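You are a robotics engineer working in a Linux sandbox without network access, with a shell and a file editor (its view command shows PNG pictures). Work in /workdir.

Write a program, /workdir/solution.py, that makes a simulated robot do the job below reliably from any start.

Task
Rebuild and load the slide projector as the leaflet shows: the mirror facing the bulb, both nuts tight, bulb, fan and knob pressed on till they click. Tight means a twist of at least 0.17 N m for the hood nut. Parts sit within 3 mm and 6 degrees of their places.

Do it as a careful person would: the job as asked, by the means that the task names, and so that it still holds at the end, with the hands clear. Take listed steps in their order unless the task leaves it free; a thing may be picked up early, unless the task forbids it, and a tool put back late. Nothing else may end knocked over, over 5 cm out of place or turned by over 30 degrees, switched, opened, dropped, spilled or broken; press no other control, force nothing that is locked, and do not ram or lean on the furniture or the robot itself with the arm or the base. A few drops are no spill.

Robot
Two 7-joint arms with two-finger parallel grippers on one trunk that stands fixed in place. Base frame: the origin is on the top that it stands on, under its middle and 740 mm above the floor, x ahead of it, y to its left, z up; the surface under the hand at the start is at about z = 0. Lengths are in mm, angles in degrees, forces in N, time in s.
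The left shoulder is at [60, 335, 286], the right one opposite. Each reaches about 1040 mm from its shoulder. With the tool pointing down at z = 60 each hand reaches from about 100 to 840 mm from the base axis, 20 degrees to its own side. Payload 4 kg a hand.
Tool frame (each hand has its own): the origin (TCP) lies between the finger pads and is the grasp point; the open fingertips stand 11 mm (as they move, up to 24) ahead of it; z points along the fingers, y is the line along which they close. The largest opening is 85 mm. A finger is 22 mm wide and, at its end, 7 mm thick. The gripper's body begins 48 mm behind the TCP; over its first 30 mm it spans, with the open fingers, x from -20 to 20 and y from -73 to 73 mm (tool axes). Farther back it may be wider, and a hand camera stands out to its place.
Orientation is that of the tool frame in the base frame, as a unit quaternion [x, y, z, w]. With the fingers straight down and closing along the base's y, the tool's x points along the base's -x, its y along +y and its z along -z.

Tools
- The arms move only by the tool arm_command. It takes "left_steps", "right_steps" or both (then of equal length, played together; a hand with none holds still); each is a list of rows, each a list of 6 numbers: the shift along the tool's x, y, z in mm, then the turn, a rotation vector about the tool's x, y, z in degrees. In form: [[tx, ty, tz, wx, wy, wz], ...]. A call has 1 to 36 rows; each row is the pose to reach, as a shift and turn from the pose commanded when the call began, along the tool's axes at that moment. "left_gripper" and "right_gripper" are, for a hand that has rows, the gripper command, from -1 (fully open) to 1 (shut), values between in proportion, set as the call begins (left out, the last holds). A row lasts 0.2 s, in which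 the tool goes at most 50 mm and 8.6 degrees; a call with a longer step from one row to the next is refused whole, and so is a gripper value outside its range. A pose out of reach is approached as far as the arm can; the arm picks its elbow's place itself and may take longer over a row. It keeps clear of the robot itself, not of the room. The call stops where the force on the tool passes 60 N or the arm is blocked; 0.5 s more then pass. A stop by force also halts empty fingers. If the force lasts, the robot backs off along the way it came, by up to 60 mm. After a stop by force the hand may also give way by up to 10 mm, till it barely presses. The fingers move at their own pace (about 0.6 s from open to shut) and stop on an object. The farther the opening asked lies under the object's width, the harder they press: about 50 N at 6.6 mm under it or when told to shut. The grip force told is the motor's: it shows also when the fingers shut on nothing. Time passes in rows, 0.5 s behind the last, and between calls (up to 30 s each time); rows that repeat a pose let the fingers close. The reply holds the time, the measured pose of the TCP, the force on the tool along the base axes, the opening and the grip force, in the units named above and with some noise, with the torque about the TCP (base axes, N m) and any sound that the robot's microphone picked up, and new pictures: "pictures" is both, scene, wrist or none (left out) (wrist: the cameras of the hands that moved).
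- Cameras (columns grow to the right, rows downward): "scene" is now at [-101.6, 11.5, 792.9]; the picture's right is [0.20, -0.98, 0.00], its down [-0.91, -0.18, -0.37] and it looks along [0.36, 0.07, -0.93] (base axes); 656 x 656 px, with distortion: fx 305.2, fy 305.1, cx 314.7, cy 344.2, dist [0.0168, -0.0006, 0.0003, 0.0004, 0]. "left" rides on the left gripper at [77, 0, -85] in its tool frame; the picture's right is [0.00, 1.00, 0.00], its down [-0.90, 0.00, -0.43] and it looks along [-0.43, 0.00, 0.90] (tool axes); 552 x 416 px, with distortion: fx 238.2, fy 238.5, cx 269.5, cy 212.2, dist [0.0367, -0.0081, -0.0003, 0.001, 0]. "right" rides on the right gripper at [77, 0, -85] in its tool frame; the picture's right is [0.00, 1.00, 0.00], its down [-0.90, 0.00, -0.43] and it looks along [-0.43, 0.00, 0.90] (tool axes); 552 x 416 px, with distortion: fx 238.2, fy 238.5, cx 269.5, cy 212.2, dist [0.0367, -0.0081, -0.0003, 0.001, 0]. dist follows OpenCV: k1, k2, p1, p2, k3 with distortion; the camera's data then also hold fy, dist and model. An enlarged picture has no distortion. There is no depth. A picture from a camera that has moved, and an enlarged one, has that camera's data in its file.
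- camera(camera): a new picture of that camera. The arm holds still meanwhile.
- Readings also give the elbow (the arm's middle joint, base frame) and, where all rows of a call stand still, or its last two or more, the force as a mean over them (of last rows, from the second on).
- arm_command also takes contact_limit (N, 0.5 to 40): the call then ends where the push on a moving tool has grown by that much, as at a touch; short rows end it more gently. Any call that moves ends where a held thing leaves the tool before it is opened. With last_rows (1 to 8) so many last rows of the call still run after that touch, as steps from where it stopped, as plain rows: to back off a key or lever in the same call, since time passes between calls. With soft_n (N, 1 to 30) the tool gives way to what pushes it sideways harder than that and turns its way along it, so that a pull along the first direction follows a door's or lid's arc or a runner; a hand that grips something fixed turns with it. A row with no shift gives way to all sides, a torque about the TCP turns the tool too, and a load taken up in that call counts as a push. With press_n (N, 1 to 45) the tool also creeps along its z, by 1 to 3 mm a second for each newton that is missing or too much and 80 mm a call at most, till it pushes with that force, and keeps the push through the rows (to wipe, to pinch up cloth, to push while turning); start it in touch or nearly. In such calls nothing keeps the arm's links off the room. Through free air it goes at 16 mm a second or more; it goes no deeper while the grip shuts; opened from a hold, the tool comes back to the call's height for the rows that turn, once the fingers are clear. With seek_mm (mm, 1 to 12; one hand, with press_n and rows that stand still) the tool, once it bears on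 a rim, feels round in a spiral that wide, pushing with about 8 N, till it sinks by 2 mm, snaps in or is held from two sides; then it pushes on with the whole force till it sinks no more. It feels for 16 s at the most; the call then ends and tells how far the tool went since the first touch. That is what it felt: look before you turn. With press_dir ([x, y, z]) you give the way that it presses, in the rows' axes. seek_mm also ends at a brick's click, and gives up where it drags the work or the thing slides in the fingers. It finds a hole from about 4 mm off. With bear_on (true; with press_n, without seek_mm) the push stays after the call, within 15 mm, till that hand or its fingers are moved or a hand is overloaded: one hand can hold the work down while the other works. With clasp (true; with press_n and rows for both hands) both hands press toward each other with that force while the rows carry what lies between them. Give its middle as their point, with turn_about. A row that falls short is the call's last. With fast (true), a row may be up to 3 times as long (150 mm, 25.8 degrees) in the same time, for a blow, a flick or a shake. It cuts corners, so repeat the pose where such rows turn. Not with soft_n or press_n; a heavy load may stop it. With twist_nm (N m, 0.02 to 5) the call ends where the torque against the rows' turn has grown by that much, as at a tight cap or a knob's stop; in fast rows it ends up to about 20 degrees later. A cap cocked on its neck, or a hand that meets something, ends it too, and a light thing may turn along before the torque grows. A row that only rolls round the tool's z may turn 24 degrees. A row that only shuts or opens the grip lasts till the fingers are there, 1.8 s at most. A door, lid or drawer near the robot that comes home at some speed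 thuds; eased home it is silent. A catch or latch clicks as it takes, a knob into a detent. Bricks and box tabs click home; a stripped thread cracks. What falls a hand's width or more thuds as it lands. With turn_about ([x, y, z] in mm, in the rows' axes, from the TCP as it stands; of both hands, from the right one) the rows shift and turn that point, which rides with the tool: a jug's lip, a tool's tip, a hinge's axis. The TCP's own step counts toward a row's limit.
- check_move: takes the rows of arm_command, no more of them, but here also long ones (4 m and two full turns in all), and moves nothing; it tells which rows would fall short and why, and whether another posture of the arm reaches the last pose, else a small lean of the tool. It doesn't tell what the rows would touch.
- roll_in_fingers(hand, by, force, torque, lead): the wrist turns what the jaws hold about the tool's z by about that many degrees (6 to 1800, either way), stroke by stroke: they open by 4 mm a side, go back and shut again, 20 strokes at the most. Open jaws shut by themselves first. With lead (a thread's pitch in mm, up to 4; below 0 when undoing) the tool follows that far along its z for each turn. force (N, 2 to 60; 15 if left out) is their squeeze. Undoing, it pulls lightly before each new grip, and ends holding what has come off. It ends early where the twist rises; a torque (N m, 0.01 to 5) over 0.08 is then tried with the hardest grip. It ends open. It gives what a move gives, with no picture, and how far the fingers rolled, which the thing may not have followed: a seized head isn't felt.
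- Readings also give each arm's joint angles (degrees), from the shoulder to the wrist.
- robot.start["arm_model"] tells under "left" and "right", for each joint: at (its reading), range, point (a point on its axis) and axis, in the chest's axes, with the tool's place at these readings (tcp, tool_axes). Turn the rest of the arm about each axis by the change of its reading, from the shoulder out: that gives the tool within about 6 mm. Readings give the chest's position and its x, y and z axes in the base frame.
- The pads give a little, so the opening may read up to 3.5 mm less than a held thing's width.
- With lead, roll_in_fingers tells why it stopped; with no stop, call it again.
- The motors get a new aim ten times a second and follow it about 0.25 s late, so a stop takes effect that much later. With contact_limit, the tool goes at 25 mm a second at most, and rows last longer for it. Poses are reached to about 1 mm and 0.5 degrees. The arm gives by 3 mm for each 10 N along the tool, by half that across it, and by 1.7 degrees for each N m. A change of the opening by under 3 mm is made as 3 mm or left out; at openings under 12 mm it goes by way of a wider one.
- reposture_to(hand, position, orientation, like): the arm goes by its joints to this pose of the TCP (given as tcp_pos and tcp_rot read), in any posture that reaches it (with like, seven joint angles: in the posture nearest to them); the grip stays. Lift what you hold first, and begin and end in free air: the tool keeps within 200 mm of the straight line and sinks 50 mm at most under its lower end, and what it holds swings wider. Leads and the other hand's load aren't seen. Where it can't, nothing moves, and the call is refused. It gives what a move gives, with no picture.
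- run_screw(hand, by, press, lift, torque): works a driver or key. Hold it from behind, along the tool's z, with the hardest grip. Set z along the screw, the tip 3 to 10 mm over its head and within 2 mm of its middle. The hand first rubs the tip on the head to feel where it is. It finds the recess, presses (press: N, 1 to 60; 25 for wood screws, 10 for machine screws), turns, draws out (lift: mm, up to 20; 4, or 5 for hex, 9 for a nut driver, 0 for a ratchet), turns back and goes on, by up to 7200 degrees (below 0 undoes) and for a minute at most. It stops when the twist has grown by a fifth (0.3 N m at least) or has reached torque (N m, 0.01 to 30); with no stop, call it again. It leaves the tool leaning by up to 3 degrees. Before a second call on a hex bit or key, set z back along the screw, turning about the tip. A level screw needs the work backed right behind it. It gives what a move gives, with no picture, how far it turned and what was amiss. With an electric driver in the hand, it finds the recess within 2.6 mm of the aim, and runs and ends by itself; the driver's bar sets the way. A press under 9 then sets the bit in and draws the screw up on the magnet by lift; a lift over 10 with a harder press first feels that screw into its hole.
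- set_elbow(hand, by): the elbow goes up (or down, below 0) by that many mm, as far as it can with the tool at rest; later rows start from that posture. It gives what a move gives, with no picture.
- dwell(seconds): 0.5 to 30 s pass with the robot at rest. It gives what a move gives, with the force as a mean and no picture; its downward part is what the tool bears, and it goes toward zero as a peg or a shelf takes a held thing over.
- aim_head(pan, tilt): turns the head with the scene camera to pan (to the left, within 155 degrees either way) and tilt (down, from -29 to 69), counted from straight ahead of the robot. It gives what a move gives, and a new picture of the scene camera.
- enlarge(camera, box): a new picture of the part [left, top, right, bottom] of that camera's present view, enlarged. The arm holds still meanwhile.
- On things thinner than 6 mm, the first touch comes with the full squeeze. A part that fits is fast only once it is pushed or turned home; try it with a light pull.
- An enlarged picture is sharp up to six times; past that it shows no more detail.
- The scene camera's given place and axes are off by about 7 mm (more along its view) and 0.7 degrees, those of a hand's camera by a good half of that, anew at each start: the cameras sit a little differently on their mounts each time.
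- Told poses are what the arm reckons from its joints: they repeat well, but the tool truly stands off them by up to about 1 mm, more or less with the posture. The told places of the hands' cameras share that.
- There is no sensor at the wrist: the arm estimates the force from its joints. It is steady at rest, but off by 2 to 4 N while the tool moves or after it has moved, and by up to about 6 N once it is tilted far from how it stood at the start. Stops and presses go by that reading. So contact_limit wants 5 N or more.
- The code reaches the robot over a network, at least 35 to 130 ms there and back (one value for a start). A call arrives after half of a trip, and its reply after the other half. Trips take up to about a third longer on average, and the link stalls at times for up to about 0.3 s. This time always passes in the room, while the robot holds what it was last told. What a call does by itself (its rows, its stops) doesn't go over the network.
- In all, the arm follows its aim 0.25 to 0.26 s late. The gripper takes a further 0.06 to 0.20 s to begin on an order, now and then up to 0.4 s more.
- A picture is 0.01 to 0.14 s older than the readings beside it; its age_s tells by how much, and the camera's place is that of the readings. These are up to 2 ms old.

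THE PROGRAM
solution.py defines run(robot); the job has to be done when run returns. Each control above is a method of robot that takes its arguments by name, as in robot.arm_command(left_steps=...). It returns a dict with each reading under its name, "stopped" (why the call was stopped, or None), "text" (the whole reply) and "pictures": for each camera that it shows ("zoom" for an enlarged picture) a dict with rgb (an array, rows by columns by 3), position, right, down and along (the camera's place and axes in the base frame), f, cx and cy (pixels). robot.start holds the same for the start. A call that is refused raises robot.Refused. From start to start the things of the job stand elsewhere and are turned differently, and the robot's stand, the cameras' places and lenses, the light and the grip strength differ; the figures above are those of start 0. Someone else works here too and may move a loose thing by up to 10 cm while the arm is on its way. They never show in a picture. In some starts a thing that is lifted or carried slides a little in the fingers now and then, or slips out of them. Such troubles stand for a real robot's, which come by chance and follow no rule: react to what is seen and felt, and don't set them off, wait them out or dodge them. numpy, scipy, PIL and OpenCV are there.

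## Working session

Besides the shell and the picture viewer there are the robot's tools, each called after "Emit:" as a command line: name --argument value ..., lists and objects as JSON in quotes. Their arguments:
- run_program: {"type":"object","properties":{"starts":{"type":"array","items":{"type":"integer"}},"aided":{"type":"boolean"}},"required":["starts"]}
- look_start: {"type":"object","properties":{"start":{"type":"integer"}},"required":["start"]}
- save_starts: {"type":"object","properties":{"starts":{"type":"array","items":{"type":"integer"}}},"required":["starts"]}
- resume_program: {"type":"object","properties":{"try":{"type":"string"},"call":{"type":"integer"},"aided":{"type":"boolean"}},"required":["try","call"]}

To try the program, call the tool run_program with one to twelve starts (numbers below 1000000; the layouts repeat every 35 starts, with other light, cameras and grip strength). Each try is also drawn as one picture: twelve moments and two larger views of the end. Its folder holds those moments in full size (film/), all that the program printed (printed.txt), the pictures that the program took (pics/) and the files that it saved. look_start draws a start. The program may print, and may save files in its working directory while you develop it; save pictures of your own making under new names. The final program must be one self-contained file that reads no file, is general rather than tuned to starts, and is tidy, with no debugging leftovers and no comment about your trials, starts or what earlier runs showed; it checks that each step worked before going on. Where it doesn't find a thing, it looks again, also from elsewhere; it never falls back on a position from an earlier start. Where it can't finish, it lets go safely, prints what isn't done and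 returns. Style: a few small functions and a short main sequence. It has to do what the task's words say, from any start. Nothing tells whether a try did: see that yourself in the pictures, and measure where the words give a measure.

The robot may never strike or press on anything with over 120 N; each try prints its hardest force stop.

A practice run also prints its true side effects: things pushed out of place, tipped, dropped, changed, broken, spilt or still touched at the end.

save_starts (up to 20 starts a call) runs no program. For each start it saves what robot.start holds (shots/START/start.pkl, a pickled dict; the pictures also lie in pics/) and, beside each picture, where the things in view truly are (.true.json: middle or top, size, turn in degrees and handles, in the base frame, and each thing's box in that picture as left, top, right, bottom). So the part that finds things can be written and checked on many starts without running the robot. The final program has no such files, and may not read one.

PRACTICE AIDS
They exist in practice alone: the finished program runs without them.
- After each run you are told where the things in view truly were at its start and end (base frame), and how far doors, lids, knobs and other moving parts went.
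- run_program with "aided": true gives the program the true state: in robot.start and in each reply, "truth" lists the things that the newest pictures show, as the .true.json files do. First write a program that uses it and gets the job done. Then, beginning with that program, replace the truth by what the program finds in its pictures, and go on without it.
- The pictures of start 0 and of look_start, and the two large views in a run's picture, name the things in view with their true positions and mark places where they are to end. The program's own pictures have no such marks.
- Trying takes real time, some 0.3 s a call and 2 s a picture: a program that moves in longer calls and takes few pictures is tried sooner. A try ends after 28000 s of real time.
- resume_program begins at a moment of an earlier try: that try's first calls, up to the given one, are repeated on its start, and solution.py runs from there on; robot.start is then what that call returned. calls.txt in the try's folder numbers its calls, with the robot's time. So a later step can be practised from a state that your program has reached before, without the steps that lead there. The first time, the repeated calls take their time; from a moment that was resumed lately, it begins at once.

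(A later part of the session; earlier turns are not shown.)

```bash
cd /workdir; cat src/a_geo.py src/b_shapes.py
```

```text
"""Rebuild and load the slide projector. Lengths are in mm, angles in degrees, poses 4 x 4 matrices."""
import itertools
from collections import Counter
from contextlib import suppress
from functools import cached_property, lru_cache

import cv2
import numpy as np
from numpy.linalg import inv, norm
from scipy.ndimage import maximum_filter1d
from scipy.optimize import linear_sum_assignment
from scipy.spatial.transform import Rotation


class Trouble(Exception):
    """A step did not go as planned; things names those that may not be where they were thought to be."""

    def __init__(self, text, *things):
        super().__init__(text)
        self.things = things


# ---------------------------------------------------------------- poses

def shift(x=0, y=0, z=0):
    T = np.eye(4)
    T[:3, 3] = x, y, z
    return T


def twist(v):
    """The pose with shift v[:3] and rotation vector v[3:]."""
    T = shift(*v[:3])
    T[:3, :3] = cv2.Rodrigues(np.radians(np.array(v[3:], float)))[0]
    return T


def untwist(T):
    return np.r_[T[:3, 3], Rotation.from_matrix(T[:3, :3]).as_rotvec(degrees=True)]


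def turn(x=0, y=0, z=0):
    return twist([0, 0, 0, x, y, z])


def at(point, T=np.eye(4)):
    """The orientation of T, placed at point."""
    T = T.copy()
    T[:3, 3] = point
    return T


def apply(T, points):
    return np.asarray(points) @ T[:3, :3].T + T[:3, 3]


def down(yaw=0, tilt=0):
    """The tool pointing down, turned by yaw and leaning by tilt about its closing line."""
    return turn(z=yaw) @ turn(y=180 + tilt)


UPPER_ARM, FOREARM, HAND = 421, 314.4, 309.5


def shoulder(side):
    return np.array([60, 335 * side, 286])


def wrist(side, T):
    """The way from the shoulder to the wrist for the tool at T."""
    return T[:3, 3] - HAND * T[:3, 2] - shoulder(side)


def arm_angles(way, tip):
    """Heading, lift and bend of an arm, elbow up, that puts the point tip of its forearm at way from the shoulder."""
    out, length = np.sqrt(max(way[0] ** 2 + way[1] ** 2 - tip[1] ** 2, 1)), np.hypot(tip[0], tip[2])
    span = np.clip(np.hypot(out, way[2]), abs(UPPER_ARM - length) + 1, UPPER_ARM + length - 1)
    return np.degrees([np.arctan2(way[1], way[0]) - np.arctan2(tip[1], out),
                       np.arctan2(out, way[2]) - np.arccos((UPPER_ARM ** 2 + span ** 2 - length ** 2) / (2 * UPPER_ARM * span)),
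                       np.arccos((span ** 2 - UPPER_ARM ** 2 - length ** 2) / (2 * UPPER_ARM * length)) - np.arctan2(tip[0], tip[2])])


def joints(side, T):
    """The joint angles that reach T with the elbow up."""
    heading, lift, bend = arm_angles(wrist(side, T), (0, 0, FOREARM))
    R = turn(y=-lift - bend) @ turn(z=-heading) @ T
    a, b, c = np.degrees([np.arctan2(R[1, 2], R[0, 2]), np.arccos(np.clip(R[2, 2], -1, 1)), np.arctan2(-R[2, 1], R[2, 0])])
    return np.array([-side * heading, lift, 0, bend, side * a, b, side * c])


def tool_at(side, point, q):
    """The tool's pose at point, or as near as the arm gets, when the three joints of the wrist stand at q."""
    hand = shift(z=FOREARM) @ turn(z=side * q[0]) @ turn(y=q[1]) @ turn(z=side * q[2] + 180) @ shift(z=HAND)
    heading, lift, bend = arm_angles(point - shoulder(side), hand[:3, 3])
    return shift(*shoulder(side)) @ turn(z=heading) @ turn(y=lift) @ shift(z=UPPER_ARM) @ turn(y=np.clip(bend, 15, 143)) @ hand


# ---------------------------------------------------------------- shapes

class Shape:
    """Painted quads, with the edges between them and the normals on both sides of each edge."""

    def __init__(self, *arrays):
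        self.quads, self.normals, self.paints, self.edges, self.sides, self.marked = self.arrays = arrays

    def __add__(self, other):
        return union([self, other])

    def moved(self, T):
        R = T[:3, :3].T
        return Shape(apply(T, self.quads), self.normals @ R, self.paints, apply(T, self.edges), self.sides @ R, self.marked)

    @cached_property
    def corners(self):
        """The outermost points."""
        points = self.quads.reshape(-1, 3)
        return np.unique(points[(points @ np.transpose(list(itertools.product((-1, 0, 1), repeat=3)))).argmax(0)], axis=0)

    def painted(self, paint):
        return Shape(self.quads, self.normals, np.full(len(self.paints), paint), *self.arrays[3:])

    def scatter(self, count=None, gap=None):
        """Points spread over the surface, with their normals and paints."""
        a, b, c, d = self.quads.transpose(1, 0, 2)
        area = np.cumsum(norm(np.cross(c - a, d - b), axis=1) / 2)
        count = count or int(area[-1] / gap ** 2)
        face = np.searchsorted(area, (np.arange(count) + .5) / count * area[-1])
        u, v = (np.arange(count) * [[.7548777], [.5698403]] % 1)[..., None]
        points = (a[face] * (1 - u) + b[face] * u) * (1 - v) + (d[face] * (1 - u) + c[face] * u) * v
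        return points, self.normals[face], self.paints[face]


def union(shapes):
    return Shape(*map(np.concatenate, zip(*(shape.arrays for shape in shapes))))


def skin(rings, paints):
    """The surface over a stack of rings of points, with one paint or one for each band."""
    rings = np.array(rings, float)
    ahead = np.roll(rings, -1, 1)
    quads = np.stack([rings[:-1], ahead[:-1], ahead[1:], rings[1:]], 2)
    N = np.cross(quads[:, :, 2] - quads[:, :, 0], quads[:, :, 3] - quads[:, :, 1])
    N /= norm(N, axis=2, keepdims=True)
    paints = np.broadcast_to(np.array(paints.split())[:, None], N.shape[:2])
    edges = np.r_[np.stack([rings[:-1], rings[1:]], 2), np.stack([rings, ahead], 2)]
    sides = np.r_[np.stack([np.roll(N, 1, 1), N], 2), np.stack([np.r_[N[:1], N], np.r_[N, N[-1:]]], 2)]
    marked = (sides[:, :, 0] * sides[:, :, 1]).sum(2) < .855
    marked[len(N):] |= np.r_[paints, [[''] * N.shape[1]]] != np.r_[[[''] * N.shape[1]], paints]
    real = norm(edges[:, :, 0] - edges[:, :, 1], axis=2) > 1e-3
    return Shape(quads.reshape(-1, 4, 3), N.reshape(-1, 3), paints.ravel(), edges[real], sides[real], marked[real])


def circle(n):
    angles = np.arange(n) * 2 * np.pi / n
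    return np.c_[np.cos(angles), np.sin(angles)]


def lathe(profile, paints, n=32):
    """A body of revolution about z; the profile of (radius, height) runs up the outside."""
    return skin([np.c_[r * circle(n), [z] * n] for r, z in profile], paints)


def slab(x, y, profile, paints):
    """Like lathe, for a rectangle of half sizes x and y; the profile gives (inset, height)."""
    return skin([np.c_[SQUARE * np.maximum([x - inset, y - inset], 0) * (inset < 99), [z] * 4] for inset, z in profile], paints)


def block(x0, x1, y0, y1, z0, z1, paint):
    return slab((x1 - x0) / 2, (y1 - y0) / 2, [(99, z0), (0, z0), (0, z1), (99, z1)], paint).moved(shift((x0 + x1) / 2, (y0 + y1) / 2))


def ridge(x0, x1, y0, y1, z0, z1, bevels, paint):
    """A block without a bottom, whose top is bevelled at its (x0, x1, y0, y1) sides."""
    foot = np.array([x0, x1, y0, y1], float)
    top = foot + np.multiply(bevels, [1, -1, 1, -1])
    levels = (foot, z0), (foot, z1 - 1.6 * max(bevels)), (top, z1), (np.repeat([x0 + x1, y0 + y1], 2) / 2, z1)
    return skin([np.c_[r[[1, 0, 0, 1]], r[[3, 3, 2, 2]], [z] * 4] for r, z in levels], paint)


def twice(shape):
    return shape + shape.moved(turn(z=180))


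def tray(length, width, height, slots, gap, paint):
    """Side walls and the dividers between slots, for a rack or the magazine."""
    ends = np.r_[-length, np.repeat(slots, 2) + np.tile([-gap, gap], len(slots)), length].reshape(-1, 2)
    dividers = union(ridge(a, b, 3 - width, width - 3, 0, height, (2, 2, 0, 0), paint) for a, b in ends)
    return dividers + twice(ridge(-length, length, width - 3, width, 0, height, (0, 0, 1.1, 0), paint))


def plate(thickness, rim, window, paint):
    """A frame that stands across x; its rim and its window are rings of points."""
    rings = [np.c_[[side * thickness / 2] * len(ring), ring] for side in (-1, 1) for ring in [0 * window, window, rim][::-side]]
    return skin(rings, f'any {paint} {paint} {paint} any')


def disc(radius, paint):
    return lathe([(radius, 0), (0, 0)], paint, 24)


def patch(x, y, paint):
    return slab(x, y, [(0, 0), (99, 0)], paint)


SQUARE = np.array([[1, 1], [-1, 1], [-1, -1], [1, -1]])
ALONG_X = turn(y=90)
AXIS = 40
FAN_SHAFT, SOCKET, KNOB_SHAFT, FRAME = (-116, AXIS), (-49, AXIS), (99, -55), (-36, -56)
STUDS = (-135, 74), (15, 3)
OPTIC_SLOTS = -77, -21, 3, 27
SLIDE_SLOTS = np.arange(-45, 46, 18)

SHAFT = lathe([(8, 40), (8, 44), (3, 44), (3, 54), (2, 55), (0, 55)], 'grey grey steel steel steel', 20)
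POSTS = twice(ridge(-6.43, 6.43, 23.5, 26.57, 40, 60, (0, 0, 1.2, 0), 'steel')
              + ridge(3.35, 6.43, 19.5, 23.5, 40, 60, (1.2, 0, 0, 0), 'steel')
              + ridge(-6.43, -3.35, 19.5, 23.5, 40, 60, (0, 1.2, 0, 0), 'steel'))
BASE = skin([np.c_[(np.repeat(SQUARE, 4, 0) * [146, 91] + r * circle(12)[(np.arange(16) - np.arange(16) // 4) % 12]) * (r > 0), [z] * 16]
             for r, z in [(1, 4), (3.1, 5.3), (4, 7.5), (4, 36.5), (3.1, 38.7), (1.8, 39.7), (.1, 40), (0, 40)]], 'beige')
FITTINGS = union([
    SHAFT.moved(shift(*FAN_SHAFT)), SHAFT.moved(shift(*KNOB_SHAFT)),
    lathe([(11, 40), (11, 48), (6.25, 48), (6.25, 40), (0, 40)], 'white white any any').moved(shift(*SOCKET)),
    *(POSTS.moved(shift(x, AXIS)) for x in OPTIC_SLOTS),
    *(lathe([(2.8, 40), (2.8, 114), (2, 115), (0, 115)], 'steel', 16).moved(shift(*stud)) for stud in STUDS),
    block(49, 55, 10, 22, 40, 94, 'grey'), block(49, 55, 58, 70, 40, 94, 'grey'),
    block(49, 55, 22, 58, 79, 94, 'grey'), block(49, 55, 22, 58, 40, 51, 'grey'),
    lathe([(20.45, 73.1), (25.2, 73.1), (25.2, 109.2), (20.45, 109.2), (20.45, 73.1)], 'grey').moved(shift(0, AXIS, 65) @ ALONG_X),
    slab(59.8, 33.2, [(0, 40), (0, 48), (2.5, 48), (4, 46.5), (4, 40)], 'grey').moved(shift(*FRAME))])

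FAN = lathe([(0, 0), (22, 0), (22, 3), (8, 3), (8, 31), (7, 32), (0, 32)], 'orange') + union(
    block(8, 21.5, -.7, .7, 3, 15, 'orange').moved(turn(z=45 * i)) for i in range(8))
BULB = lathe([(0, 0), (4, 0), (6, 2), (6, 14), (9, 18), (9, 42), (7, 46), (0, 46)], 'steel steel steel cream cream cream cream')
KNOB = lathe([(0, 0), (14, 0), (14, 16.5), (12.5, 18), (10, 18), (0, 18)], 'black black black black steel')
NUT = lathe([(3.3, 0), (7, 0), (7, 4), (12.3, 4), (12.3, 14), (3.3, 14), (3.3, 0)], 'brass brass brass brass brass any')
LENS = lathe([(0, -35), (18.5, -35), (20, -33.5), (20, 9), (23.45, 9), (23.45, 34), (22.45, 35), (17.8, 35), (0, 35)],
             'steel steel steel black black black black any')
HOOD_HOLES = union(disc(3.8, 'black').moved(shift(*hole, 62.05)) for hole in ((-81.5, 34), (68.5, -37)))
HOOD = union([
    block(-94.75, 94.75, -47.1, 47.1, 59, 62, 'grey'), block(-94.75, -91.75, -44.1, 44.1, 0, 59, 'grey'),
    block(-94.75, 94.75, 44.1, 47.1, 0, 59, 'grey'), block(-94.75, 94.75, -47.1, -44.1, 0, 59, 'grey'),
    slab(30, 12, [(0, 62), (0, 80), (99, 80)], 'any white'),
    *(patch(1.75, 8.4, 'black').moved(shift(6.75 * i - 23.6, 0, 80.05)) for i in range(8)),
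    HOOD_HOLES])
MAGAZINE = tray(55, 28.55, 26, SLIDE_SLOTS, 1.8, 'pale') + union(patch(1.8, 25.5, 'black').moved(shift(x, 0, 22.8)) for x in SLIDE_SLOTS)
SLIDES = {colour: plate(3, SQUARE * 25, SQUARE * [18, 12], colour) for colour in ('white', 'blue', 'yellow', 'green', 'red', 'orange')}
LANDSCAPE = twice(union(patch(2.5, 18, paint).moved(shift(1.5, 0, z) @ ALONG_X) for paint, z in (('sky', 9.5), ('hill', -9.5))))
MIRROR, FILTER, CONDENSER = (plate(6, 23 * circle(24) / abs(circle(24)).max(1, keepdims=True), 17.75 * circle(24), colour)
                             for colour in ('red', 'green', 'black'))
MIRROR_FACES = disc(17, 'shine').moved(ALONG_X @ shift(z=3)) + disc(17, 'dull').moved(turn(y=-90) @ shift(z=3))
SLIDE_RACK_SLOTS, OPTIC_RACK_SLOTS = np.arange(-80, 81, 32), np.arange(-54, 55, 36)
SLIDE_RACK = tray(93.7, 28.5, 20, SLIDE_RACK_SLOTS, 1.9, 'wood')
OPTIC_RACK = tray(73.5, 26.5, 20, OPTIC_RACK_SLOTS, 3.4, 'wood')
STAND = lathe([(22, 0), (22, 5), (12, 5), (12, 14), (6, 14), (0, 14)], 'wood wood wood wood any')
CRADLE = block(-30.7, 30.7, -23.7, 23.7, 0, 4, 'wood') + union(block(-30.7, 5, y, y + 8, 4, 14, 'wood') for y in (-23.7, 15.7))
LEAFLET = slab(1.5, 212, [(0, z) for z in np.linspace(0, 302, 16)], 'paper').moved(turn(y=30)) + block(3, 200, -212, 212, 0, 2, 'paper')
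MAST = -25, 0
TRUNK = union([lathe([(50, 0), (50, 75), (0, 75)], 'any', 16), block(-60, 45, -30, 30, 75, 130, 'any'),
               lathe([(25, 130), (25, 700)], 'any', 8).moved(shift(*MAST)),
               *(lathe([(48, 0), (52, 330), (0, 330)], 'any', 16).moved(shift(60, y)) for y in (-335, 335))])


def fingertip(opening):
    """How far the fingers end ahead of the TCP."""
    return np.interp(opening, [0, 25, 45, 60, 75, 85], [24, 24, 22, 19, 15, 11])


def hand_boxes(opening):
    """Boxes round the fingers, gripper, camera and wrist in the tool frame, as x0, x1, y0, y1, z0, z1."""
    h, tip = opening / 2, fingertip(opening)
    finger = [(-11, 11, h, h + 7, tip - 38, tip), (-7.5, 7.5, h + 7, h + 13, tip - 40, tip - 6),
              (-18, 18, h, h + 31, tip - 55, tip - 38), (-20, 20, 0, 62 + h / 3, -90, tip - 47)]
    return np.array(finger + [(a, b, -d, -c, e, f) for a, b, c, d, e, f in finger]
                    + [(-46, 46, -46, 46, -350, -85), (-57, 98, -18, 18, -117, -80), (0, 80, -45, 45, -165, -135)])


@lru_cache
def hand_points(opening):
    """Points in the tool frame all over the hand and the way that its pads close, close-set on the fingers."""
    boxes = hand_boxes(opening)
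    boxes[[0, 4], [2, 3]] += -9, 9
    boxes = [block(*box, 'any') for box in boxes]
    return np.vstack([np.r_[box.corners, box.scatter(gap=2.5 if box.corners[:, 2].max() > -22 else 7)[0]] for box in boxes])


class Relief:
    """How high a shape stands over the table, in cells of 1 mm, with margins of several widths round it."""
    CORNER, SIZE, MARGINS = (-300, -1000), (1300, 2000), (0, 1, 3, 8, 15)

    def __init__(self, shape):
        heights = np.zeros(self.SIZE[::-1], np.float32)
        tops = shape.quads[..., 2].max(1)
        for i in np.argsort(tops):
            cv2.fillConvexPoly(heights, np.int32((shape.quads[i, :, :2] - self.CORNER) * 16), float(tops[i]), shift=4)
        self.heights = {margin: cv2.dilate(heights, cv2.getStructuringElement(cv2.MORPH_ELLIPSE, (2 * margin + 1,) * 2))
                        for margin in self.MARGINS}

    def cells(self, points):
        return tuple(np.clip(points[:, :2] - self.CORNER + .5, 0, np.subtract(self.SIZE, 1)).astype(int).T[::-1])

    def under(self, points, margin):
        return self.heights[margin][self.cells(points)]

    def clearance(self, points, margin):
        return (points[:, 2] - self.under(points, margin)).min()

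    def unrest(self, points):
        """How far the points of a thing would be sunk into the table or afloat in the air."""
        return max(-points[:, 2].min() - 1, self.clearance(points, 3) - 2, 0)
```

```bash
cd /workdir; cat src/c_vision.py
```

```text
# ---------------------------------------------------------------- pictures

CAMERA = shift(77, 0, -85) @ turn(y=-25.55) @ turn(z=90)
RANDOM = np.random.default_rng(0)
PAINTS = {  # mean and spread of brightness, warmth and greenness, counted from the blue mat's
    'any': (0, 99, 0, 99, 0, 99), 'mat': (-.1, .5, 0, .1, 0, .04),
    'beige': (.15, .4, .5, .06, .03, .03), 'paper': (.2, .6, .45, .08, .02, .04),
    'grey': (-.35, .35, .31, .06, -.01, .03), 'pale': (0, .3, .32, .06, 0, .03), 'black': (-1.1, .45, .35, .2, -.01, .05),
    'white': (.3, .45, .44, .12, 0, .04), 'cream': (.5, .3, .47, .08, .03, .03), 'steel': (.25, .55, .37, .12, 0, .03),
    'wood': (-.4, .45, 1, .17, .04, .05), 'brass': (0, .8, 1.3, .55, .3, .14), 'orange': (-.5, .6, 1.8, .35, .03, .1),
    'green': (-.6, .6, .45, .25, .38, .16), 'red': (-.6, .6, 1.35, .25, -.28, .12),
    'blue': (-.5, .6, -.4, .25, -.08, .08), 'yellow': (-.2, .6, 1.7, .35, .42, .14), 'glare': (.85, .3, .45, .2, .05, .08),
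    'sky': (-.1, .6, -.1, .3, 0, .08), 'hill': (-1.2, .6, .6, .3, .2, .15), 'dull': (-1.2, .45, .55, .3, 0, .06),
    'shine': (0, 99, 0, 99, 0, 99)}


def paint_numbers(paints):
    return np.array([list(PAINTS).index(paint) for paint in paints], int)


def tones(rgb):
    """Brightness, warmth and greenness of colours."""
    return np.log(rgb + 6) @ np.float32([[1 / 3, 1, -.5], [1 / 3, 0, 1], [1 / 3, -1, -.5]])


def mat_tone(pictures):
    """The tone of the mat, the bluest thing in pictures of the table."""
    seen = np.vstack([tones(picture.rgb[::8, ::8]).reshape(-1, 3) for picture in pictures])
    return np.median(seen[seen[:, 1] < np.percentile(seen[:, 1], 35)], 0)


class Picture:
    """An enlarged picture of a hand camera, with the state of the hand that carried it."""

    def __init__(self, data, arm):
        self.arm, self.f, self.centre = arm, data['f'], np.array([data['cx'], data['cy']])
        self.rgb = cv2.GaussianBlur(data['rgb'].astype(np.float32), (0, 0), .8)
        axes = np.eye(4)
        axes[:3, :3] = Rotation.from_matrix(np.transpose([data['right'], data['down'], data['along']])).as_matrix()
        self.tool = at(arm.pose[:3, 3], axes @ inv(CAMERA))
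        self.fingers = union(block(*box, 'any') for box in hand_boxes(arm.opening)[[0, 1, 2, 4, 5, 6]] + [-1, 1] * 3)
        self.expect([])

    @property
    def view(self):
        """From the base frame to the camera's."""
        return inv(self.tool @ self.arm.eye)

    @cached_property
    def fits(self):
        """How well each paint fits each pixel, from 0 to 1."""
        seen = tones(self.rgb) - self.arm.mat
        seen[..., 0] = np.maximum(seen[..., 0], -1.3)
        fits = {name: np.exp(-np.square((seen - np.float32(paint[::2])) / np.float32(paint[1::2])) @ np.float32([.3] * 3))
                for name, paint in PAINTS.items()}
        fits['brass'], fits['shine'] = np.maximum(fits['brass'], .8 * fits['glare']), 1 - fits['dull']
        return np.array(list(fits.values()), np.float16)

    def fit(self, paints):
        return np.float32(self.fits[paint_numbers(paints)].max(0))

    def explained(self, row, column):
        return self.fits[self.paint[row, column], row, column]

    def surprise(self, paints, size):
        """How much better than what was expected these paints fit in a spot of some size round each pixel."""
        better = np.maximum(self.fit(paints) - np.take_along_axis(self.fits, self.paint[None], 0)[0], 0)
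        blur = size * self.f / inv(self.view)[2, 3] / 4
        return cv2.GaussianBlur(better, (0, 0), blur) - cv2.GaussianBlur(better, (0, 0), 2.5 * blur) / 2

    def pixels(self, points):
        return points[..., :2] / np.maximum(points[..., 2:], 1) * self.f + self.centre

    def inside(self, pixels):
        height, width = self.rgb.shape[:2]
        return (pixels[..., 0] > 2) & (pixels[..., 1] > 2) & (pixels[..., 0] < width - 3) & (pixels[..., 1] < height - 3)

    def lookup(self, points):
        """The rows and columns of points in the camera's frame, and whether they are in free sight."""
        pixels = self.pixels(points)
        inside = self.inside(pixels)
        column, row = np.moveaxis((pixels * inside[..., None] + .5).astype(int), -1, 0)
        return row, column, inside & (points[..., 2] < self.depth[row, column] + 2)

    def expect(self, shapes):
        """Draw the depth and the paint that the fingers and these shapes in the base frame should show."""
        size = np.array(self.rgb.shape[1::-1])
        self.depth, self.paint = np.full(size[::-1], 1e4, np.float32), np.zeros(size[::-1], int)
        seen = union([self.fingers.moved(self.tool), *shapes]).moved(self.view)
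        corners, distance = self.pixels(seen.quads), (seen.normals * seen.quads[:, 0]).sum(1)
        low, high = np.clip(corners.min(1), 0, size).astype(int), np.clip(corners.max(1) + 2, 0, size).astype(int)
        for i in np.flatnonzero((distance < -.1) & (high > low).all(1) & (seen.quads[..., 2].min(1) > 5)):
            area = np.s_[low[i, 1]:high[i, 1], low[i, 0]:high[i, 0]]
            row, column = np.ogrid[area]
            slope = seen.normals[i] @ [[1, 0, -self.centre[0]], [0, 1, -self.centre[1]], [0, 0, self.f]]
            depth = distance[i] * self.f / np.minimum(slope[0] * column + slope[1] * row + slope[2], -1e-6)
            mask = cv2.fillConvexPoly(np.zeros(depth.shape, np.uint8), np.int32((corners[i] - low[i]) * 16), 1, shift=4)
            mask = (mask > 0) & (depth < self.depth[area])
            self.depth[area][mask], self.paint[area][mask] = depth[mask], list(PAINTS).index(seen.paints[i])


def hidden(points, shape):
    """Which points the shape hides from a camera at the origin."""
    depth = (shape.normals * shape.quads[:, 0]).sum(1)
    quads, normals, depth = shape.quads[depth < 0], shape.normals[depth < 0], depth[depth < 0]
    behind = (1 - depth / np.minimum(points @ normals.T, -1e-9)) * norm(points, axis=1)[:, None] > .4
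    for i in range(4):
        behind &= points @ np.cross(quads[:, i], quads[:, i - 3]).T <= 1e-7
    return behind.any(1)


def outline(picture, shape, T):
    """Points on the edges of shape that show when it is at T in the camera's frame, and the normals there."""
    seen = shape.moved(T)
    facing = -(seen.sides * seen.edges[:, :1]).sum(2) / norm(seen.edges[:, :1], axis=2)
    shows = (facing.prod(1) < 0) | shape.marked & (facing.min(1) > .06)
    edges = seen.edges[shows & (seen.edges[:, :, 2].min(1) > 20)]
    ends = picture.pixels(edges)
    run = ends[:, 1] - ends[:, 0]
    length = np.r_[0, np.cumsum(norm(run, axis=1))]
    marks = np.arange(2, length[-1], 5)
    edge = np.searchsorted(length, marks) - 1
    share = ((marks - length[edge]) / np.diff(length)[edge])[:, None]
    points = edges[edge, 0] * (1 - share) + edges[edge, 1] * share
    keep = np.flatnonzero(picture.lookup(points)[2])
    keep = keep[~hidden(points[keep], seen)]
    run = run[edge[keep]]
    return apply(inv(T), points[keep]), run[:, ::-1] * [1, -1] / norm(run, axis=1, keepdims=True)


def nearest_edges(picture, pixels, across, reach):
    """How far across from each pixel the picture has an edge, and how clear that edge is."""
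    steps = np.arange(-reach - 1.5, reach + 1.6, .5)
    line = pixels[:, None] + across[:, None] * steps[:, None]
    along = across[:, None, ::-1] * [1.5, -1.5]
    colours = sum(cv2.remap(picture.rgb, (line + k * along).astype(np.float32), None, cv2.INTER_LINEAR,
                            borderMode=cv2.BORDER_REPLICATE) for k in (-1, 0, 1)) / 3
    slope = norm(colours[:, 4:] - colours[:, :-4], axis=2)
    before, here, after = slope[:, :-2], slope[:, 1:-1], slope[:, 2:]
    merit = (here > before) * (here >= after) * np.sqrt(here) * np.exp(-(steps[3:-3] / reach) ** 2)
    best = np.arange(len(pixels)), merit.argmax(1)
    offset = steps[3:-3][best[1]] + .25 * (before - after)[best] / np.minimum((before - 2 * here + after)[best], -1e-6)
    return offset, np.clip((here[best] - 5) / 12, 0, 1) * (merit[best] > 0)


def align(shape, pictures, place, spread, reaches):
    """Fit the edges of shape to the pictures.

    place(x, picture) is the shape's pose in the camera's frame, for parameters x that lie within about
    spread of zero. reaches are the distances in mm to look for edges, round by round. Gives x, its
    covariance and the share of the outline that was found.
    """
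    x, prior = np.zeros(len(spread)), np.diag(1. / np.square(spread))
    for reach in reaches:
        rows = []
        for picture in pictures:
            points, across = outline(picture, shape, place(x, picture))
            if len(points):
                seen = apply(place(x, picture), points)
                pixels = picture.pixels(seen)
                span = np.clip(reach * picture.f / np.median(seen[:, 2]), 2, 30)
                slopes = [((picture.pixels(apply(place(x + step, picture), points)) - pixels) * across).sum(1) * 1e3
                          for step in np.eye(len(x)) * 1e-3]
                rows.append(np.c_[(*slopes, *nearest_edges(picture, pixels, across, span), [span] * len(points))])
        if not rows:
            return x, inv(prior), 0
        rows = np.vstack(rows)
        J, (offset, clear, span), step = rows[:, :-3], rows[:, -3:].T, 0 * x
        for k in range(8):
            weight = clear / (1 + ((offset - J @ step) / (span * (.25 + .5 ** (k + 1)))) ** 2) ** 2 / 4
            certainty = J.T @ (J * weight[:, None]) + prior
            step = np.linalg.solve(certainty, J.T @ (weight * offset) - prior @ x)
        x = x + step
    return x, inv(certainty), (clear * (abs(offset - J @ step) < span / 2)).sum() / (len(clear) + 8)


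def likeness(shape, poses, pictures, count, exact=False):
    """For each pose, how much better the shape there explains the pictures' colours than what was expected."""
    points, normals, paints = shape.scatter(count)
    points, normals, paints = (a[paints != 'any'] for a in (np.float32(points), np.float32(normals), paints))
    paints = paint_numbers(paints)
    gain, weight = np.zeros((2, len(poses)))
    for picture in pictures:
        T = np.float32(picture.view @ poses)
        near = np.flatnonzero(picture.inside(picture.pixels(T[:, :3, :3] @ points.mean(0) + T[:, :3, 3])) | (len(T) < 999))
        R = T[near, :3, :3].transpose(0, 2, 1)
        seen = points @ R + T[near, None, :3, 3]
        row, column, free = picture.lookup(seen)
        if exact:
            free &= [~hidden(S, shape.moved(U)) for S, U in zip(seen, T)]
        facing = np.maximum(-(normals @ R * seen).sum(2) / np.maximum(seen[..., 2], 1), 0) * free
        better = (picture.fits[paints, row, column] - picture.explained(row, column)) * (picture.paint[row, column] > 0)
        gain[near] += (facing * better).sum(1)
        weight[near] += facing.sum(1)
    return gain / (weight + .05 * len(points) * min(len(pictures), 3))


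def spill(shape, poses, pictures):
    """For each pose, how much of what lies just outside the shape's outline is not as expected."""
    compass = np.array([(np.cos(a), np.sin(a)) for a in np.arange(.1, 6.3, np.pi / 6)])
    odd, total = np.zeros((2, len(poses)))
    for picture in pictures:
        T = picture.view @ poses
        seen = shape.corners @ T[:, :3, :3].transpose(0, 2, 1) + T[:, None, :3, 3]
        rim = np.take_along_axis(seen, (picture.pixels(seen) @ compass.T).argmax(1)[..., None], 1)
        row, column, free = picture.lookup(rim + np.c_[compass * 4, [0] * len(compass)])
        odd += (free * (1 - picture.explained(row, column))).sum(1)
        total += free.sum(1)
    return (odd + 1) / (total + 2)


def jitter(poses, middle, spread):
    """The poses, shifted and turned at random about the shape's middle along the base's axes."""
    steps = RANDOM.normal(size=(len(poses), 6)) * spread
    R = Rotation.from_rotvec(steps[:, 3:], degrees=True).as_matrix() @ poses[:, :3, :3]
    poses = poses.copy()
    poses[:, :3, 3] += steps[:, :3] + (poses[:, :3, :3] - R) @ middle
    poses[:, :3, :3] = R
    return poses


def distinct(poses, rating, middle, gap, count):
    """The best poses, leaving out near copies of better ones."""
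    places, best, left = poses[:, :3, :3] @ middle + poses[:, :3, 3], [], np.argsort(-rating)
    while len(left) and len(best) < count:
        best.append(left[0])
        turned = norm(poses[left, :3, :3] - poses[left[0], :3, :3], axis=(1, 2)) > 1
        left = left[turned | (norm(places[left] - places[left[0]], axis=1) > gap)]
    return poses[best]


def search(shape, seeds, pictures, spread):
    """The likeliest few poses of shape, bred from the seeds by steps of about spread."""
    middle = shape.corners.mean(0)
    for count, keep in ((16, 15000), (80, 900)):
        if len(seeds) > keep:
            parts = np.array_split(seeds, len(seeds) // 9999 + 1)
            seeds = seeds[np.argsort(-np.concatenate([likeness(shape, part, pictures, count) for part in parts]))[:keep]]

    def rate(poses):
        return likeness(shape, poses, pictures, 400) - spill(shape, poses, pictures) / 2

    poses = distinct(seeds, rate(seeds), middle, 4 * spread[0], 10)
    for scale in (1, 1, .6, .6, .3, .3, .15):
        brood = jitter(np.repeat(poses, 30, 0), middle, np.multiply(spread, scale))
        brood[::30] = poses
        rating = rate(brood).reshape(-1, 30)
        poses = brood[np.arange(0, len(brood), 30) + rating.argmax(1)]
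    return distinct(poses, rating.max(1), middle, 2 * spread[0], 4)


def vote(points, pictures, measure):
    """What the image measure(picture) tells of each point, on the whole, in the pictures that show it."""
    total, count = np.zeros((2, *points.shape[:-1]))
    for picture in pictures:
        row, column, free = picture.lookup(apply(picture.view, points))
        total += free * measure(picture)[row, column]
        count += free
    return total / (count + 1)


def grid(low, high, step, z=0):
    x, y = np.meshgrid(np.arange(low[0], high[0], step), np.arange(low[1], high[1], step), indexing='ij')
    return np.stack([x, y, np.full(x.shape, z)], -1)
```

```bash
cd /workdir; cat src/d_things.py
```

```text
# ---------------------------------------------------------------- the things

STILL = [np.eye(4)]
EITHER_WAY = [np.eye(4), turn(z=180)]
ROUND = [turn(z=a) for a in range(0, 360, 15)]
ROLLS = [turn(x=a) for a in range(0, 360, 90)]
SQUARELY = [roll @ flip for roll in ROLLS for flip in EITHER_WAY]
TUMBLES = [turn(*way) for way in Rotation.from_quat(RANDOM.normal(size=(300, 4))).as_rotvec(degrees=True)]
LEANS = 0, 12, -12, 25, -25, 40, -40
WIDE, LOOSE = 13, 7
TRUST = .45


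class Thing:
    """Something on the table. It lies loose or rides on a base: another thing or a hand.

    rests are the ways it lies on the table and spins the turns that leave it as good as it was.
    twins are the turns that keep its outline; its marks tell those apart. It is carried by pace mm a row.
    """

    def __init__(self, name, shape, grips=(), rests=STILL, spins=STILL, twins=STILL, marks=None, pace=20):
        self.name, self.shape, self.grips, self.rests = name, shape, grips, rests
        self.spins, self.twins, self.marks, self.pace = spins, twins, marks, pace
        self.base = self.local = None
        self.fast, self.slots = False, []
        self.size = np.ptp(apply(rests[0], shape.corners)[:, :2], axis=0)
        self.step = np.clip(self.size.min() / 5, 4, 20)

    @property
    def pose(self):
        return self.local if self.base is None else self.base.pose @ self.local

    @property
    def middle(self):
        return apply(self.pose, self.shape.corners.mean(0))

    def put(self, pose, base=None):
        self.base, self.local = base, pose if base is None else inv(base.pose) @ pose

    def rides(self, other):
        return self is other or self.base is other or isinstance(self.base, Thing) and self.base.rides(other)


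class Grip:
    """A way to hold a part: the tool's pose in the part's frame."""

    def __init__(self, tool, width, cost):
        self.tool, self.width, self.cost = tool, width, cost

    def opening(self, spare):
        return max(self.width + spare, 12.5)

    def holds(self, opening):
        return max(self.width - 4.5, 1) < opening < self.width + 2


def grips(width, across, heights, tilts=LEANS, yaws=(0,), rolls=(0,), cost=0):
    """Grips whose fingertips reach as deep as they can within across of the part's axis and between two heights."""
    found = []
    for tilt, yaw, roll in itertools.product(tilts, yaws, rolls):
        way = down(0, tilt)[[0, 2], 2].round(3)
        x, z = np.sign(way) * ([across, np.ptp(heights) / 2] - 11 * abs(way[::-1])) + [0, np.mean(heights)]
        found.append(Grip(turn(x=roll) @ turn(z=yaw) @ shift(x, 0, z) @ down(0, tilt) @ shift(z=-fingertip(width)), width, cost))
    return found


def both_ways(*angles):
    return [*angles, *(-angle for angle in angles)]


class Seat:
    """A place for a part on a base. It goes in by depth, against the direction out, and is let go short of the end."""

    def __init__(self, base, local, depth, out=(0, 0, 1), short=0, force=12, clicks=False, screws=False):
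        self.base, self.local, self.depth, self.out, self.short = base, local, depth, np.array(out), short
        self.force, self.clicks, self.screws = force, clicks, screws
        self.entered, self.upright = max(depth - 5, (depth + short) / 2), out[2] > 0

    def pose(self, gap=0):
        return (self.base.pose if self.base else np.eye(4)) @ shift(*self.out * gap) @ self.local

    @property
    def way(self):
        """The direction out, in the base frame."""
        return (self.pose(1) - self.pose())[:3, 3]

    def gap(self, pose):
        """How far a part at pose is from being all the way in."""
        return (pose - self.pose())[:3, 3] @ self.way

    def landing(self, gap):
        """Where a part comes to rest that is let go at gap."""
        if self.screws:
            return self.pose(self.short)
        return self.pose(gap * (gap > self.short + 2) if self.upright else max(gap, self.short))

    def holds(self, part):
        """Whether the part is here for good."""
        return part.base is self.base and (part.fast if self.clicks or self.screws else self.gap(part.pose) < 2)


def flat_part(name, shape, face_heights, spins, marks=None):
    """A slide or an optic, to be held by its edges or its faces, or picked up where it lies flat."""
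    half, size = shape.corners[:, 0].max(), np.ptp(shape.corners[:, 1])
    ways, rolls = 2 if spins is ROLLS else 1, range(0, 360, 90) if spins is EITHER_WAY else [0]
    holds = grips(size, 11, (size / 2 - 14, 40), yaws=(0, 180)[:ways], cost=half / 3)
    for cost, height in enumerate(face_heights):
        holds += grips(2 * half, 11, (height, 40), yaws=(90, -90)[:ways], cost=cost + 3 - half)
    holds += grips(size, half + 1, (1, 21), both_ways(30, 45, 60, 75, 90), (0, 180)[:ways], rolls, cost=4)
    return Thing(name, shape, holds, [shift(z=half) @ turn(y=way) for way in (90, -90)[:ways]], spins, SQUARELY, marks)


def round_part(name, shape, holds):
    """A nut or a knob, which can be turned over by way of its side."""
    radius, _, height = shape.corners.max(0)
    holds += grips(holds[0].width, radius - .5, (.5, height - .5), [*both_ways(45, 55, 90, 125, 135), 180], cost=2)
    return Thing(name, shape, holds, [np.eye(4), shift(-height / 2, 0, radius) @ ALONG_X, shift(z=height) @ turn(y=180)], ROUND)


class Table:
    """All that is known of the things on the table."""

    def __init__(self):
        self.trunk = Thing('trunk', TRUNK)
        self.trunk.put(np.eye(4))
        self.body = body = Thing('body', BASE + FITTINGS)
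        self.leaflet = Thing('leaflet', LEAFLET)
        self.fan = Thing('fan', FAN, grips(16, 11, (17, 40)) + grips(43.5, 14, (1, 23), both_ways(45, 60, 75), (0, 15, 30), cost=2),
                         STILL + [shift(z=22 * np.sin(np.radians(abs(tilt)))) @ turn(y=tilt) for tilt in (20, 40)], ROUND[::3])
        self.bulb = Thing('bulb', BULB, grips(18, 8.5, (20, 39), both_ways(45, 55, 65, 75, 90, 105, 120)) + grips(18, 11, (24, 50), LEANS[:5], cost=1)
                          + [Grip(shift(z=23) @ turn(x=roll) @ down() @ shift(z=4 - fingertip(46)), 46, 6) for roll in (90, -90)],
                          [shift(-23, 0, 9) @ ALONG_X], ROUND, pace=12)
        self.mirror = flat_part('mirror', MIRROR, (11.5, 17), ROLLS, MIRROR_FACES)
        self.optics = [self.mirror] + [
            flat_part(name, shape, (11.5, 17), SQUARELY)
            for name, shape in (('rear condenser', CONDENSER), ('heat filter', FILTER), ('front condenser', CONDENSER))]
        self.hood = Thing('hood', HOOD, grips(24, 11, (64.5, 90), yaws=(0, 180)), twins=EITHER_WAY, marks=HOOD_HOLES)
        self.nuts = [round_part(name, NUT, grips(24.5, 11, (4, 30))) for name in ('rear nut', 'front nut')]
        self.knob = round_part('knob', KNOB, grips(28, 11, (3, 30)))
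        self.lens = Thing('lens', LENS, grips(46.9, 10, (12, 34), both_ways(35, 50, 65, 78, 90, 102, 115, 130, 145)),
                          [shift(z=22.9) @ turn(y=85.3)], ROUND, pace=12)
        self.magazine = Thing('magazine', MAGAZINE, grips(57.1, 11, (17.5, 40)), spins=EITHER_WAY)
        self.slides = [flat_part(f'{colour} slide', shape, [19.5], EITHER_WAY, LANDSCAPE) for colour, shape in SLIDES.items()]
        self.racks = {Thing('slide rack', SLIDE_RACK, spins=EITHER_WAY): (self.slides, SLIDE_RACK_SLOTS, 31),
                      Thing('optics rack', OPTIC_RACK, spins=EITHER_WAY): (self.optics, OPTIC_RACK_SLOTS, 29)}
        for rack, (plates, slots, height) in self.racks.items():
            for plate in plates:
                plate.slots = [Seat(rack, shift(x, 0, height) @ flip, 14, force=8) for x in slots for flip in EITHER_WAY[:len(plate.rests)]]
        self.loose = [body, self.leaflet, self.hood, *self.racks, self.magazine, Thing('cradle', CRADLE), Thing('stand', STAND, spins=ROUND),
                      self.fan, self.lens, self.bulb, *self.nuts, self.knob]
        self.seats = {
            self.fan: Seat(body, shift(*FAN_SHAFT, 44), 11, clicks=True),
            self.bulb: Seat(body, shift(*SOCKET, 40), 8, clicks=True),
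            **{plate: Seat(body, shift(x, AXIS, 63), 20) for plate, x in zip(self.optics, OPTIC_SLOTS)},
            self.hood: Seat(body, shift(-53.5, AXIS, 40), 16),
            **{nut: Seat(body, shift(*stud, 102), 13, short=6, screws=True) for nut, stud in zip(self.nuts, STUDS)},
            self.knob: Seat(body, shift(*KNOB_SHAFT, 44), 11, clicks=True),
            self.lens: Seat(body, shift(100.2, AXIS, 65) @ ALONG_X, 44, out=(1, 0, 0), short=2.5, force=8),
            self.magazine: Seat(body, shift(*FRAME, 40), 8, short=5, force=8),
            **{slide: Seat(self.magazine, shift(x, 0, 29), 22) for slide, x in zip(self.slides, SLIDE_SLOTS)}}

    def known(self, but=()):
        return [thing for thing in (self.trunk, *self.loose, *self.optics, *self.slides)
                if thing.local is not None and not any(thing.rides(other) for other in but)]

    def expect(self, pictures, but):
        """Let the pictures expect the mat and all known things but some."""
        shapes = [self.mat] + [thing.shape.moved(thing.pose) for thing in self.known(but)]
        for picture in pictures:
            picture.expect(shapes)

    def relief(self, but):
        return Relief(union(thing.shape.moved(thing.pose) for thing in self.known(but)))

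    def measure_mat(self, pictures):
        ground = grid((-200, -900), (900, 900), 10)
        blue = vote(ground, pictures, lambda picture: picture.fit(['mat'])) > .35
        xs, ys = ground[blue.sum(1) > 25, 0, 0], ground[0, blue.sum(0) > 15, 1]
        self.low, self.high = np.array([xs[0], ys[0]]), np.array([xs[-1], ys[-1]]) + 10
        self.mat = union(patch(25, 25, 'mat').moved(shift(*corner + [25, 25, -1]))
                         for corner in grid(self.low - 10, self.high - 20, 50).reshape(-1, 3))

    def stops(self, part, relief):
        """Where a part can be set down on its way: in the free slots of its rack and on the roomiest spots of the mat."""
        spots = grid(np.maximum(self.low + 80, (150, -500)), np.minimum(self.high - 80, (560, 501)), 20).reshape(-1, 3)
        room = cv2.distanceTransform(np.uint8(relief.heights[0] == 0), cv2.DIST_L2, 3)[relief.cells(spots)]
        roomy = room > norm(part.shape.corners - part.shape.corners.mean(0), axis=1).max() + 12
        rating = room.clip(0, 90) - abs(spots[:, 1]) / 10 - norm(spots - part.middle, axis=1) / 20
        spots = distinct(np.array([shift(*spot) for spot in spots])[roomy], rating[roomy], np.zeros(3), 100, 7)
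        return [slot for slot in part.slots if slot.base.local is not None and relief.clearance(slot.pose()[None, :3, 3], 8) > 0] + [
            Seat(None, spot @ turn(z=yaw) @ rest, 8, force=8) for spot in spots for rest in part.rests for yaw in self.yaws(part, rest, 30)]

    def yaws(self, thing, rest, step):
        """The different ways that a thing can be turned on the table."""
        if thing is self.leaflet:
            return np.arange(-30, 31, step)
        return np.arange(0, 360 / sum(rest[2, :3] @ spin[:3, :3] @ rest[2, :3] > .9999 for spin in thing.spins), step)

    def figure(self, thing):
        """The shape that a thing shows together with what rides on it."""
        if thing in self.racks and thing.local is None:
            plates, slots, height = self.racks[thing]
            return union([thing.shape] + [plates[0].shape.painted('any').moved(shift(x, 0, height)) for x in slots])
        return union([thing.shape] + [other.shape.moved(inv(thing.pose) @ other.pose)
                                      for other in self.known() if other is not thing and other.rides(thing)])

    def matches(self, thing, pictures, rest, spots, tumbled=False):
        """The merits and poses of the best matches for a thing that lies by rest, or tumbled, near one of these spots."""
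        shape = self.figure(thing)
        middle, size, step = shape.corners.mean(0), thing.size, thing.step
        angle, spots = np.degrees(step / size.max()), spots + [0, 0, apply(rest, middle)[2]]
        votes = vote(spots, pictures, lambda picture: picture.surprise(set(shape.paints) - {'any'}, size.min()))
        spots = spots[np.argsort(-votes)[:700 if tumbled else 2500]]
        ways = [turn(z=yaw) @ at(0, rest) for yaw in self.yaws(thing, rest, 2 * angle)] + TUMBLES * tumbled
        seeds = np.repeat([ways @ shift(*-middle)], len(spots), 0)
        seeds[..., :3, 3] += spots[:, None]
        free = np.array([1, 1, tumbled, tumbled, tumbled, 1])
        poses = list(search(shape, seeds.reshape(-1, 4, 4), pictures, free * np.repeat([step / 2, angle], 3)))
        flips = [] if thing is self.leaflet else [inv(rest) @ turn(z=180) @ rest] + [turn(x=180)] * tumbled
        poses += [at(apply(poses[0], middle), poses[0] @ flip) @ shift(*-middle) for flip in flips]
        spread = np.maximum(free * np.repeat([step, 6], 3), [0, 0, .3, .05, .05, 0])
        matches = [judge(shape, pose, pictures, spread, np.geomspace(1.3 * step, 1.5, 6)) for pose in poses]
        for _ in range(12 * tumbled):
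            pose = jitter(best(matches)[1][None], middle, [2, 2, 4, 10, 10, 10])[0]
            matches.append(judge(shape, pose, pictures, spread, np.geomspace(step, 1.5, 5)))
        return matches

    def find(self, thing, pictures, fallen=False):
        """The merit and the pose of the best match for a thing that rests on the table or, if fallen, may lie anyhow."""
        self.expect(pictures, [thing])
        relief, spots = self.relief([thing]), grid(self.low, self.high, thing.step).reshape(-1, 3)
        seats = [seat for seat in ([self.seats[thing], *thing.slots] if fallen else []) if seat.base.local is not None]
        matches = [judge(self.figure(thing), pose, pictures, [2, 2, *[2 if fallen else .05] * 3, 2], (3, 2, 1.5, 1.5))
                   for pose in [seat.pose(seat.short) for seat in seats] + [thing.pose] * (thing.local is not None)]
        if not fallen:
            return best(matches + self.matches(thing, pictures, thing.rests[0], spots[relief.under(spots, 3) == 0]))
        tops = spots + np.outer(relief.under(spots, 0), [0, 0, 1])
        matches += [match for rest in thing.rests for match in self.matches(thing, pictures, rest, tops)]
        spots = np.vstack([spots[relief.under(spots, 15) + thing.size.max() > z] + [0, 0, z] for z in np.arange(0, 130, thing.step)])
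        matches += [(merit - .05, pose) for merit, pose in self.matches(thing, pictures, thing.rests[0], spots, True)]
        return best((merit - relief.unrest(apply(pose, thing.shape.scatter(400)[0])) / 30, pose) for merit, pose in matches)

    def settle(self, thing, pose, pictures, trust):
        """Note a thing as found at pose: which way round it is, and whether it stands in its seat or in a slot.

        Its marks tell the way round, against some trust that it has not turned far.
        """
        twins, rating = pose @ thing.twins, np.zeros(len(thing.twins))
        if thing.marks:
            rating += likeness(thing.marks, twins, pictures, 200) + [level(thing.marks, twin, pictures)[0] for twin in twins]
        log('marks', thing.name, rating)  #dev
        if thing.local is not None:
            rating += [trust * np.interp(norm(untwist(inv(thing.pose) @ twin)[3:]), [0, 30, 90], [1, .95, 0]) for twin in twins]
        pose = twins[rating.argmax()]
        if thing.spins is ROUND:
            pose = pose @ turn(z=np.degrees(np.arctan2(pose[2, 1], pose[2, 0])))
        thing.put(pose)
        seats = [self.seats[thing], *thing.slots] if thing in self.seats else []
        for seat, spin in itertools.product([seat for seat in seats if seat.base.local is not None], thing.spins):
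            gap = seat.gap(pose)
            if -5 < gap < seat.entered and norm(untwist(inv(seat.pose(gap) @ spin) @ pose) / [5, 5, 5, 7, 7, 20]) < 1:
                thing.put(seat.pose(gap) @ spin, seat.base)

    def confirm(self, part, pictures):
        """Whether the pictures show a part in its seat, the right way round."""
        self.expect(pictures, [part])
        merit = judge(self.figure(part), part.pose, pictures, [1, 1, 1, .5, .5, .5], (2, 1.5, 1, 1))[0]
        log('confirm', part.name, merit)  #dev
        if merit > .5 and part is self.mirror:
            self.settle(part, part.pose, pictures, TRUST / 2)
        return merit > .5 and self.seats[part].holds(part)

    def sort_plates(self, rack, pictures):
        """Tell by their colours which plate stands in which slot of a rack."""
        plates, slots, height = self.racks[rack]
        places = rack.pose @ np.array([shift(x, 0, height) for x in slots])
        self.expect(pictures, plates)
        rims = [patch(plate.shape.corners[:, 0].max() - .5, 20, plate.shape.paints[len(plate.shape.paints) // 2])
                .moved(shift(z=plate.shape.corners[:, 2].max())) for plate in plates]
        rating = [likeness(rim, places, pictures, 40) for rim in rims]
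        for plate, slot in zip(plates, linear_sum_assignment(rating, maximize=True)[1]):
            plate.put(places[slot], rack)

    def take_stock(self, pictures, things):
        """Find these things on the table, the clearest first."""
        matches = {}
        for thing in things:
            matches[thing] = self.find(thing, pictures)
            if np.ptp(thing.shape.corners, axis=0).max() > 100:
                self.accept(thing, *matches.pop(thing), pictures, .6)
        while matches:
            thing = max(matches, key=lambda thing: matches[thing][0])
            if self.accept(thing, *matches.pop(thing), pictures):
                for other, (_, pose) in matches.items():
                    if norm(pose[:3, 3] - thing.pose[:3, 3]) < 60:
                        matches[other] = self.find(other, pictures)

    def accept(self, thing, merit, pose, pictures, least=.75, trust=TRUST):
        """Note a match if it is good enough, and tell whether it is."""
        log('match', thing.name, merit, pose)  #dev
        if merit > least:
            fresh = thing.local is None
            self.settle(thing, pose, pictures, trust)
            if fresh and thing in self.racks:
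                self.sort_plates(thing, pictures)
        return merit > least


def best(matches):
    return max(matches, key=lambda match: match[0])


def level(shape, pose, pictures):
    """Fit a shape's edges from a pose that is nearly right, without tilting it. Gives the share found and the pose."""
    x, _, share = align(shape, pictures, lambda x, picture: picture.view @ pose @ twist([*x[:3], 0, 0, x[3]]), [1.5, 1.5, 1, .4], (2, 1.3, .8))
    return share, pose @ twist([*x[:3], 0, 0, x[3]])


def judge(shape, pose, pictures, spread, reaches):
    """Fit a shape's edges from pose on, by steps along the base's axes. Gives the match's merit and its pose."""
    def stepped(x):
        return at(pose[:3, 3] + x[:3], turn(*x[3:]) @ pose)

    x, _, share = align(shape, pictures, lambda x, picture: picture.view @ stepped(x), spread, reaches)
    poses = stepped(x)[None]
    return share + likeness(shape, poses, pictures, 600, True)[0] - spill(shape, poses, pictures)[0] / 2, poses[0]
```

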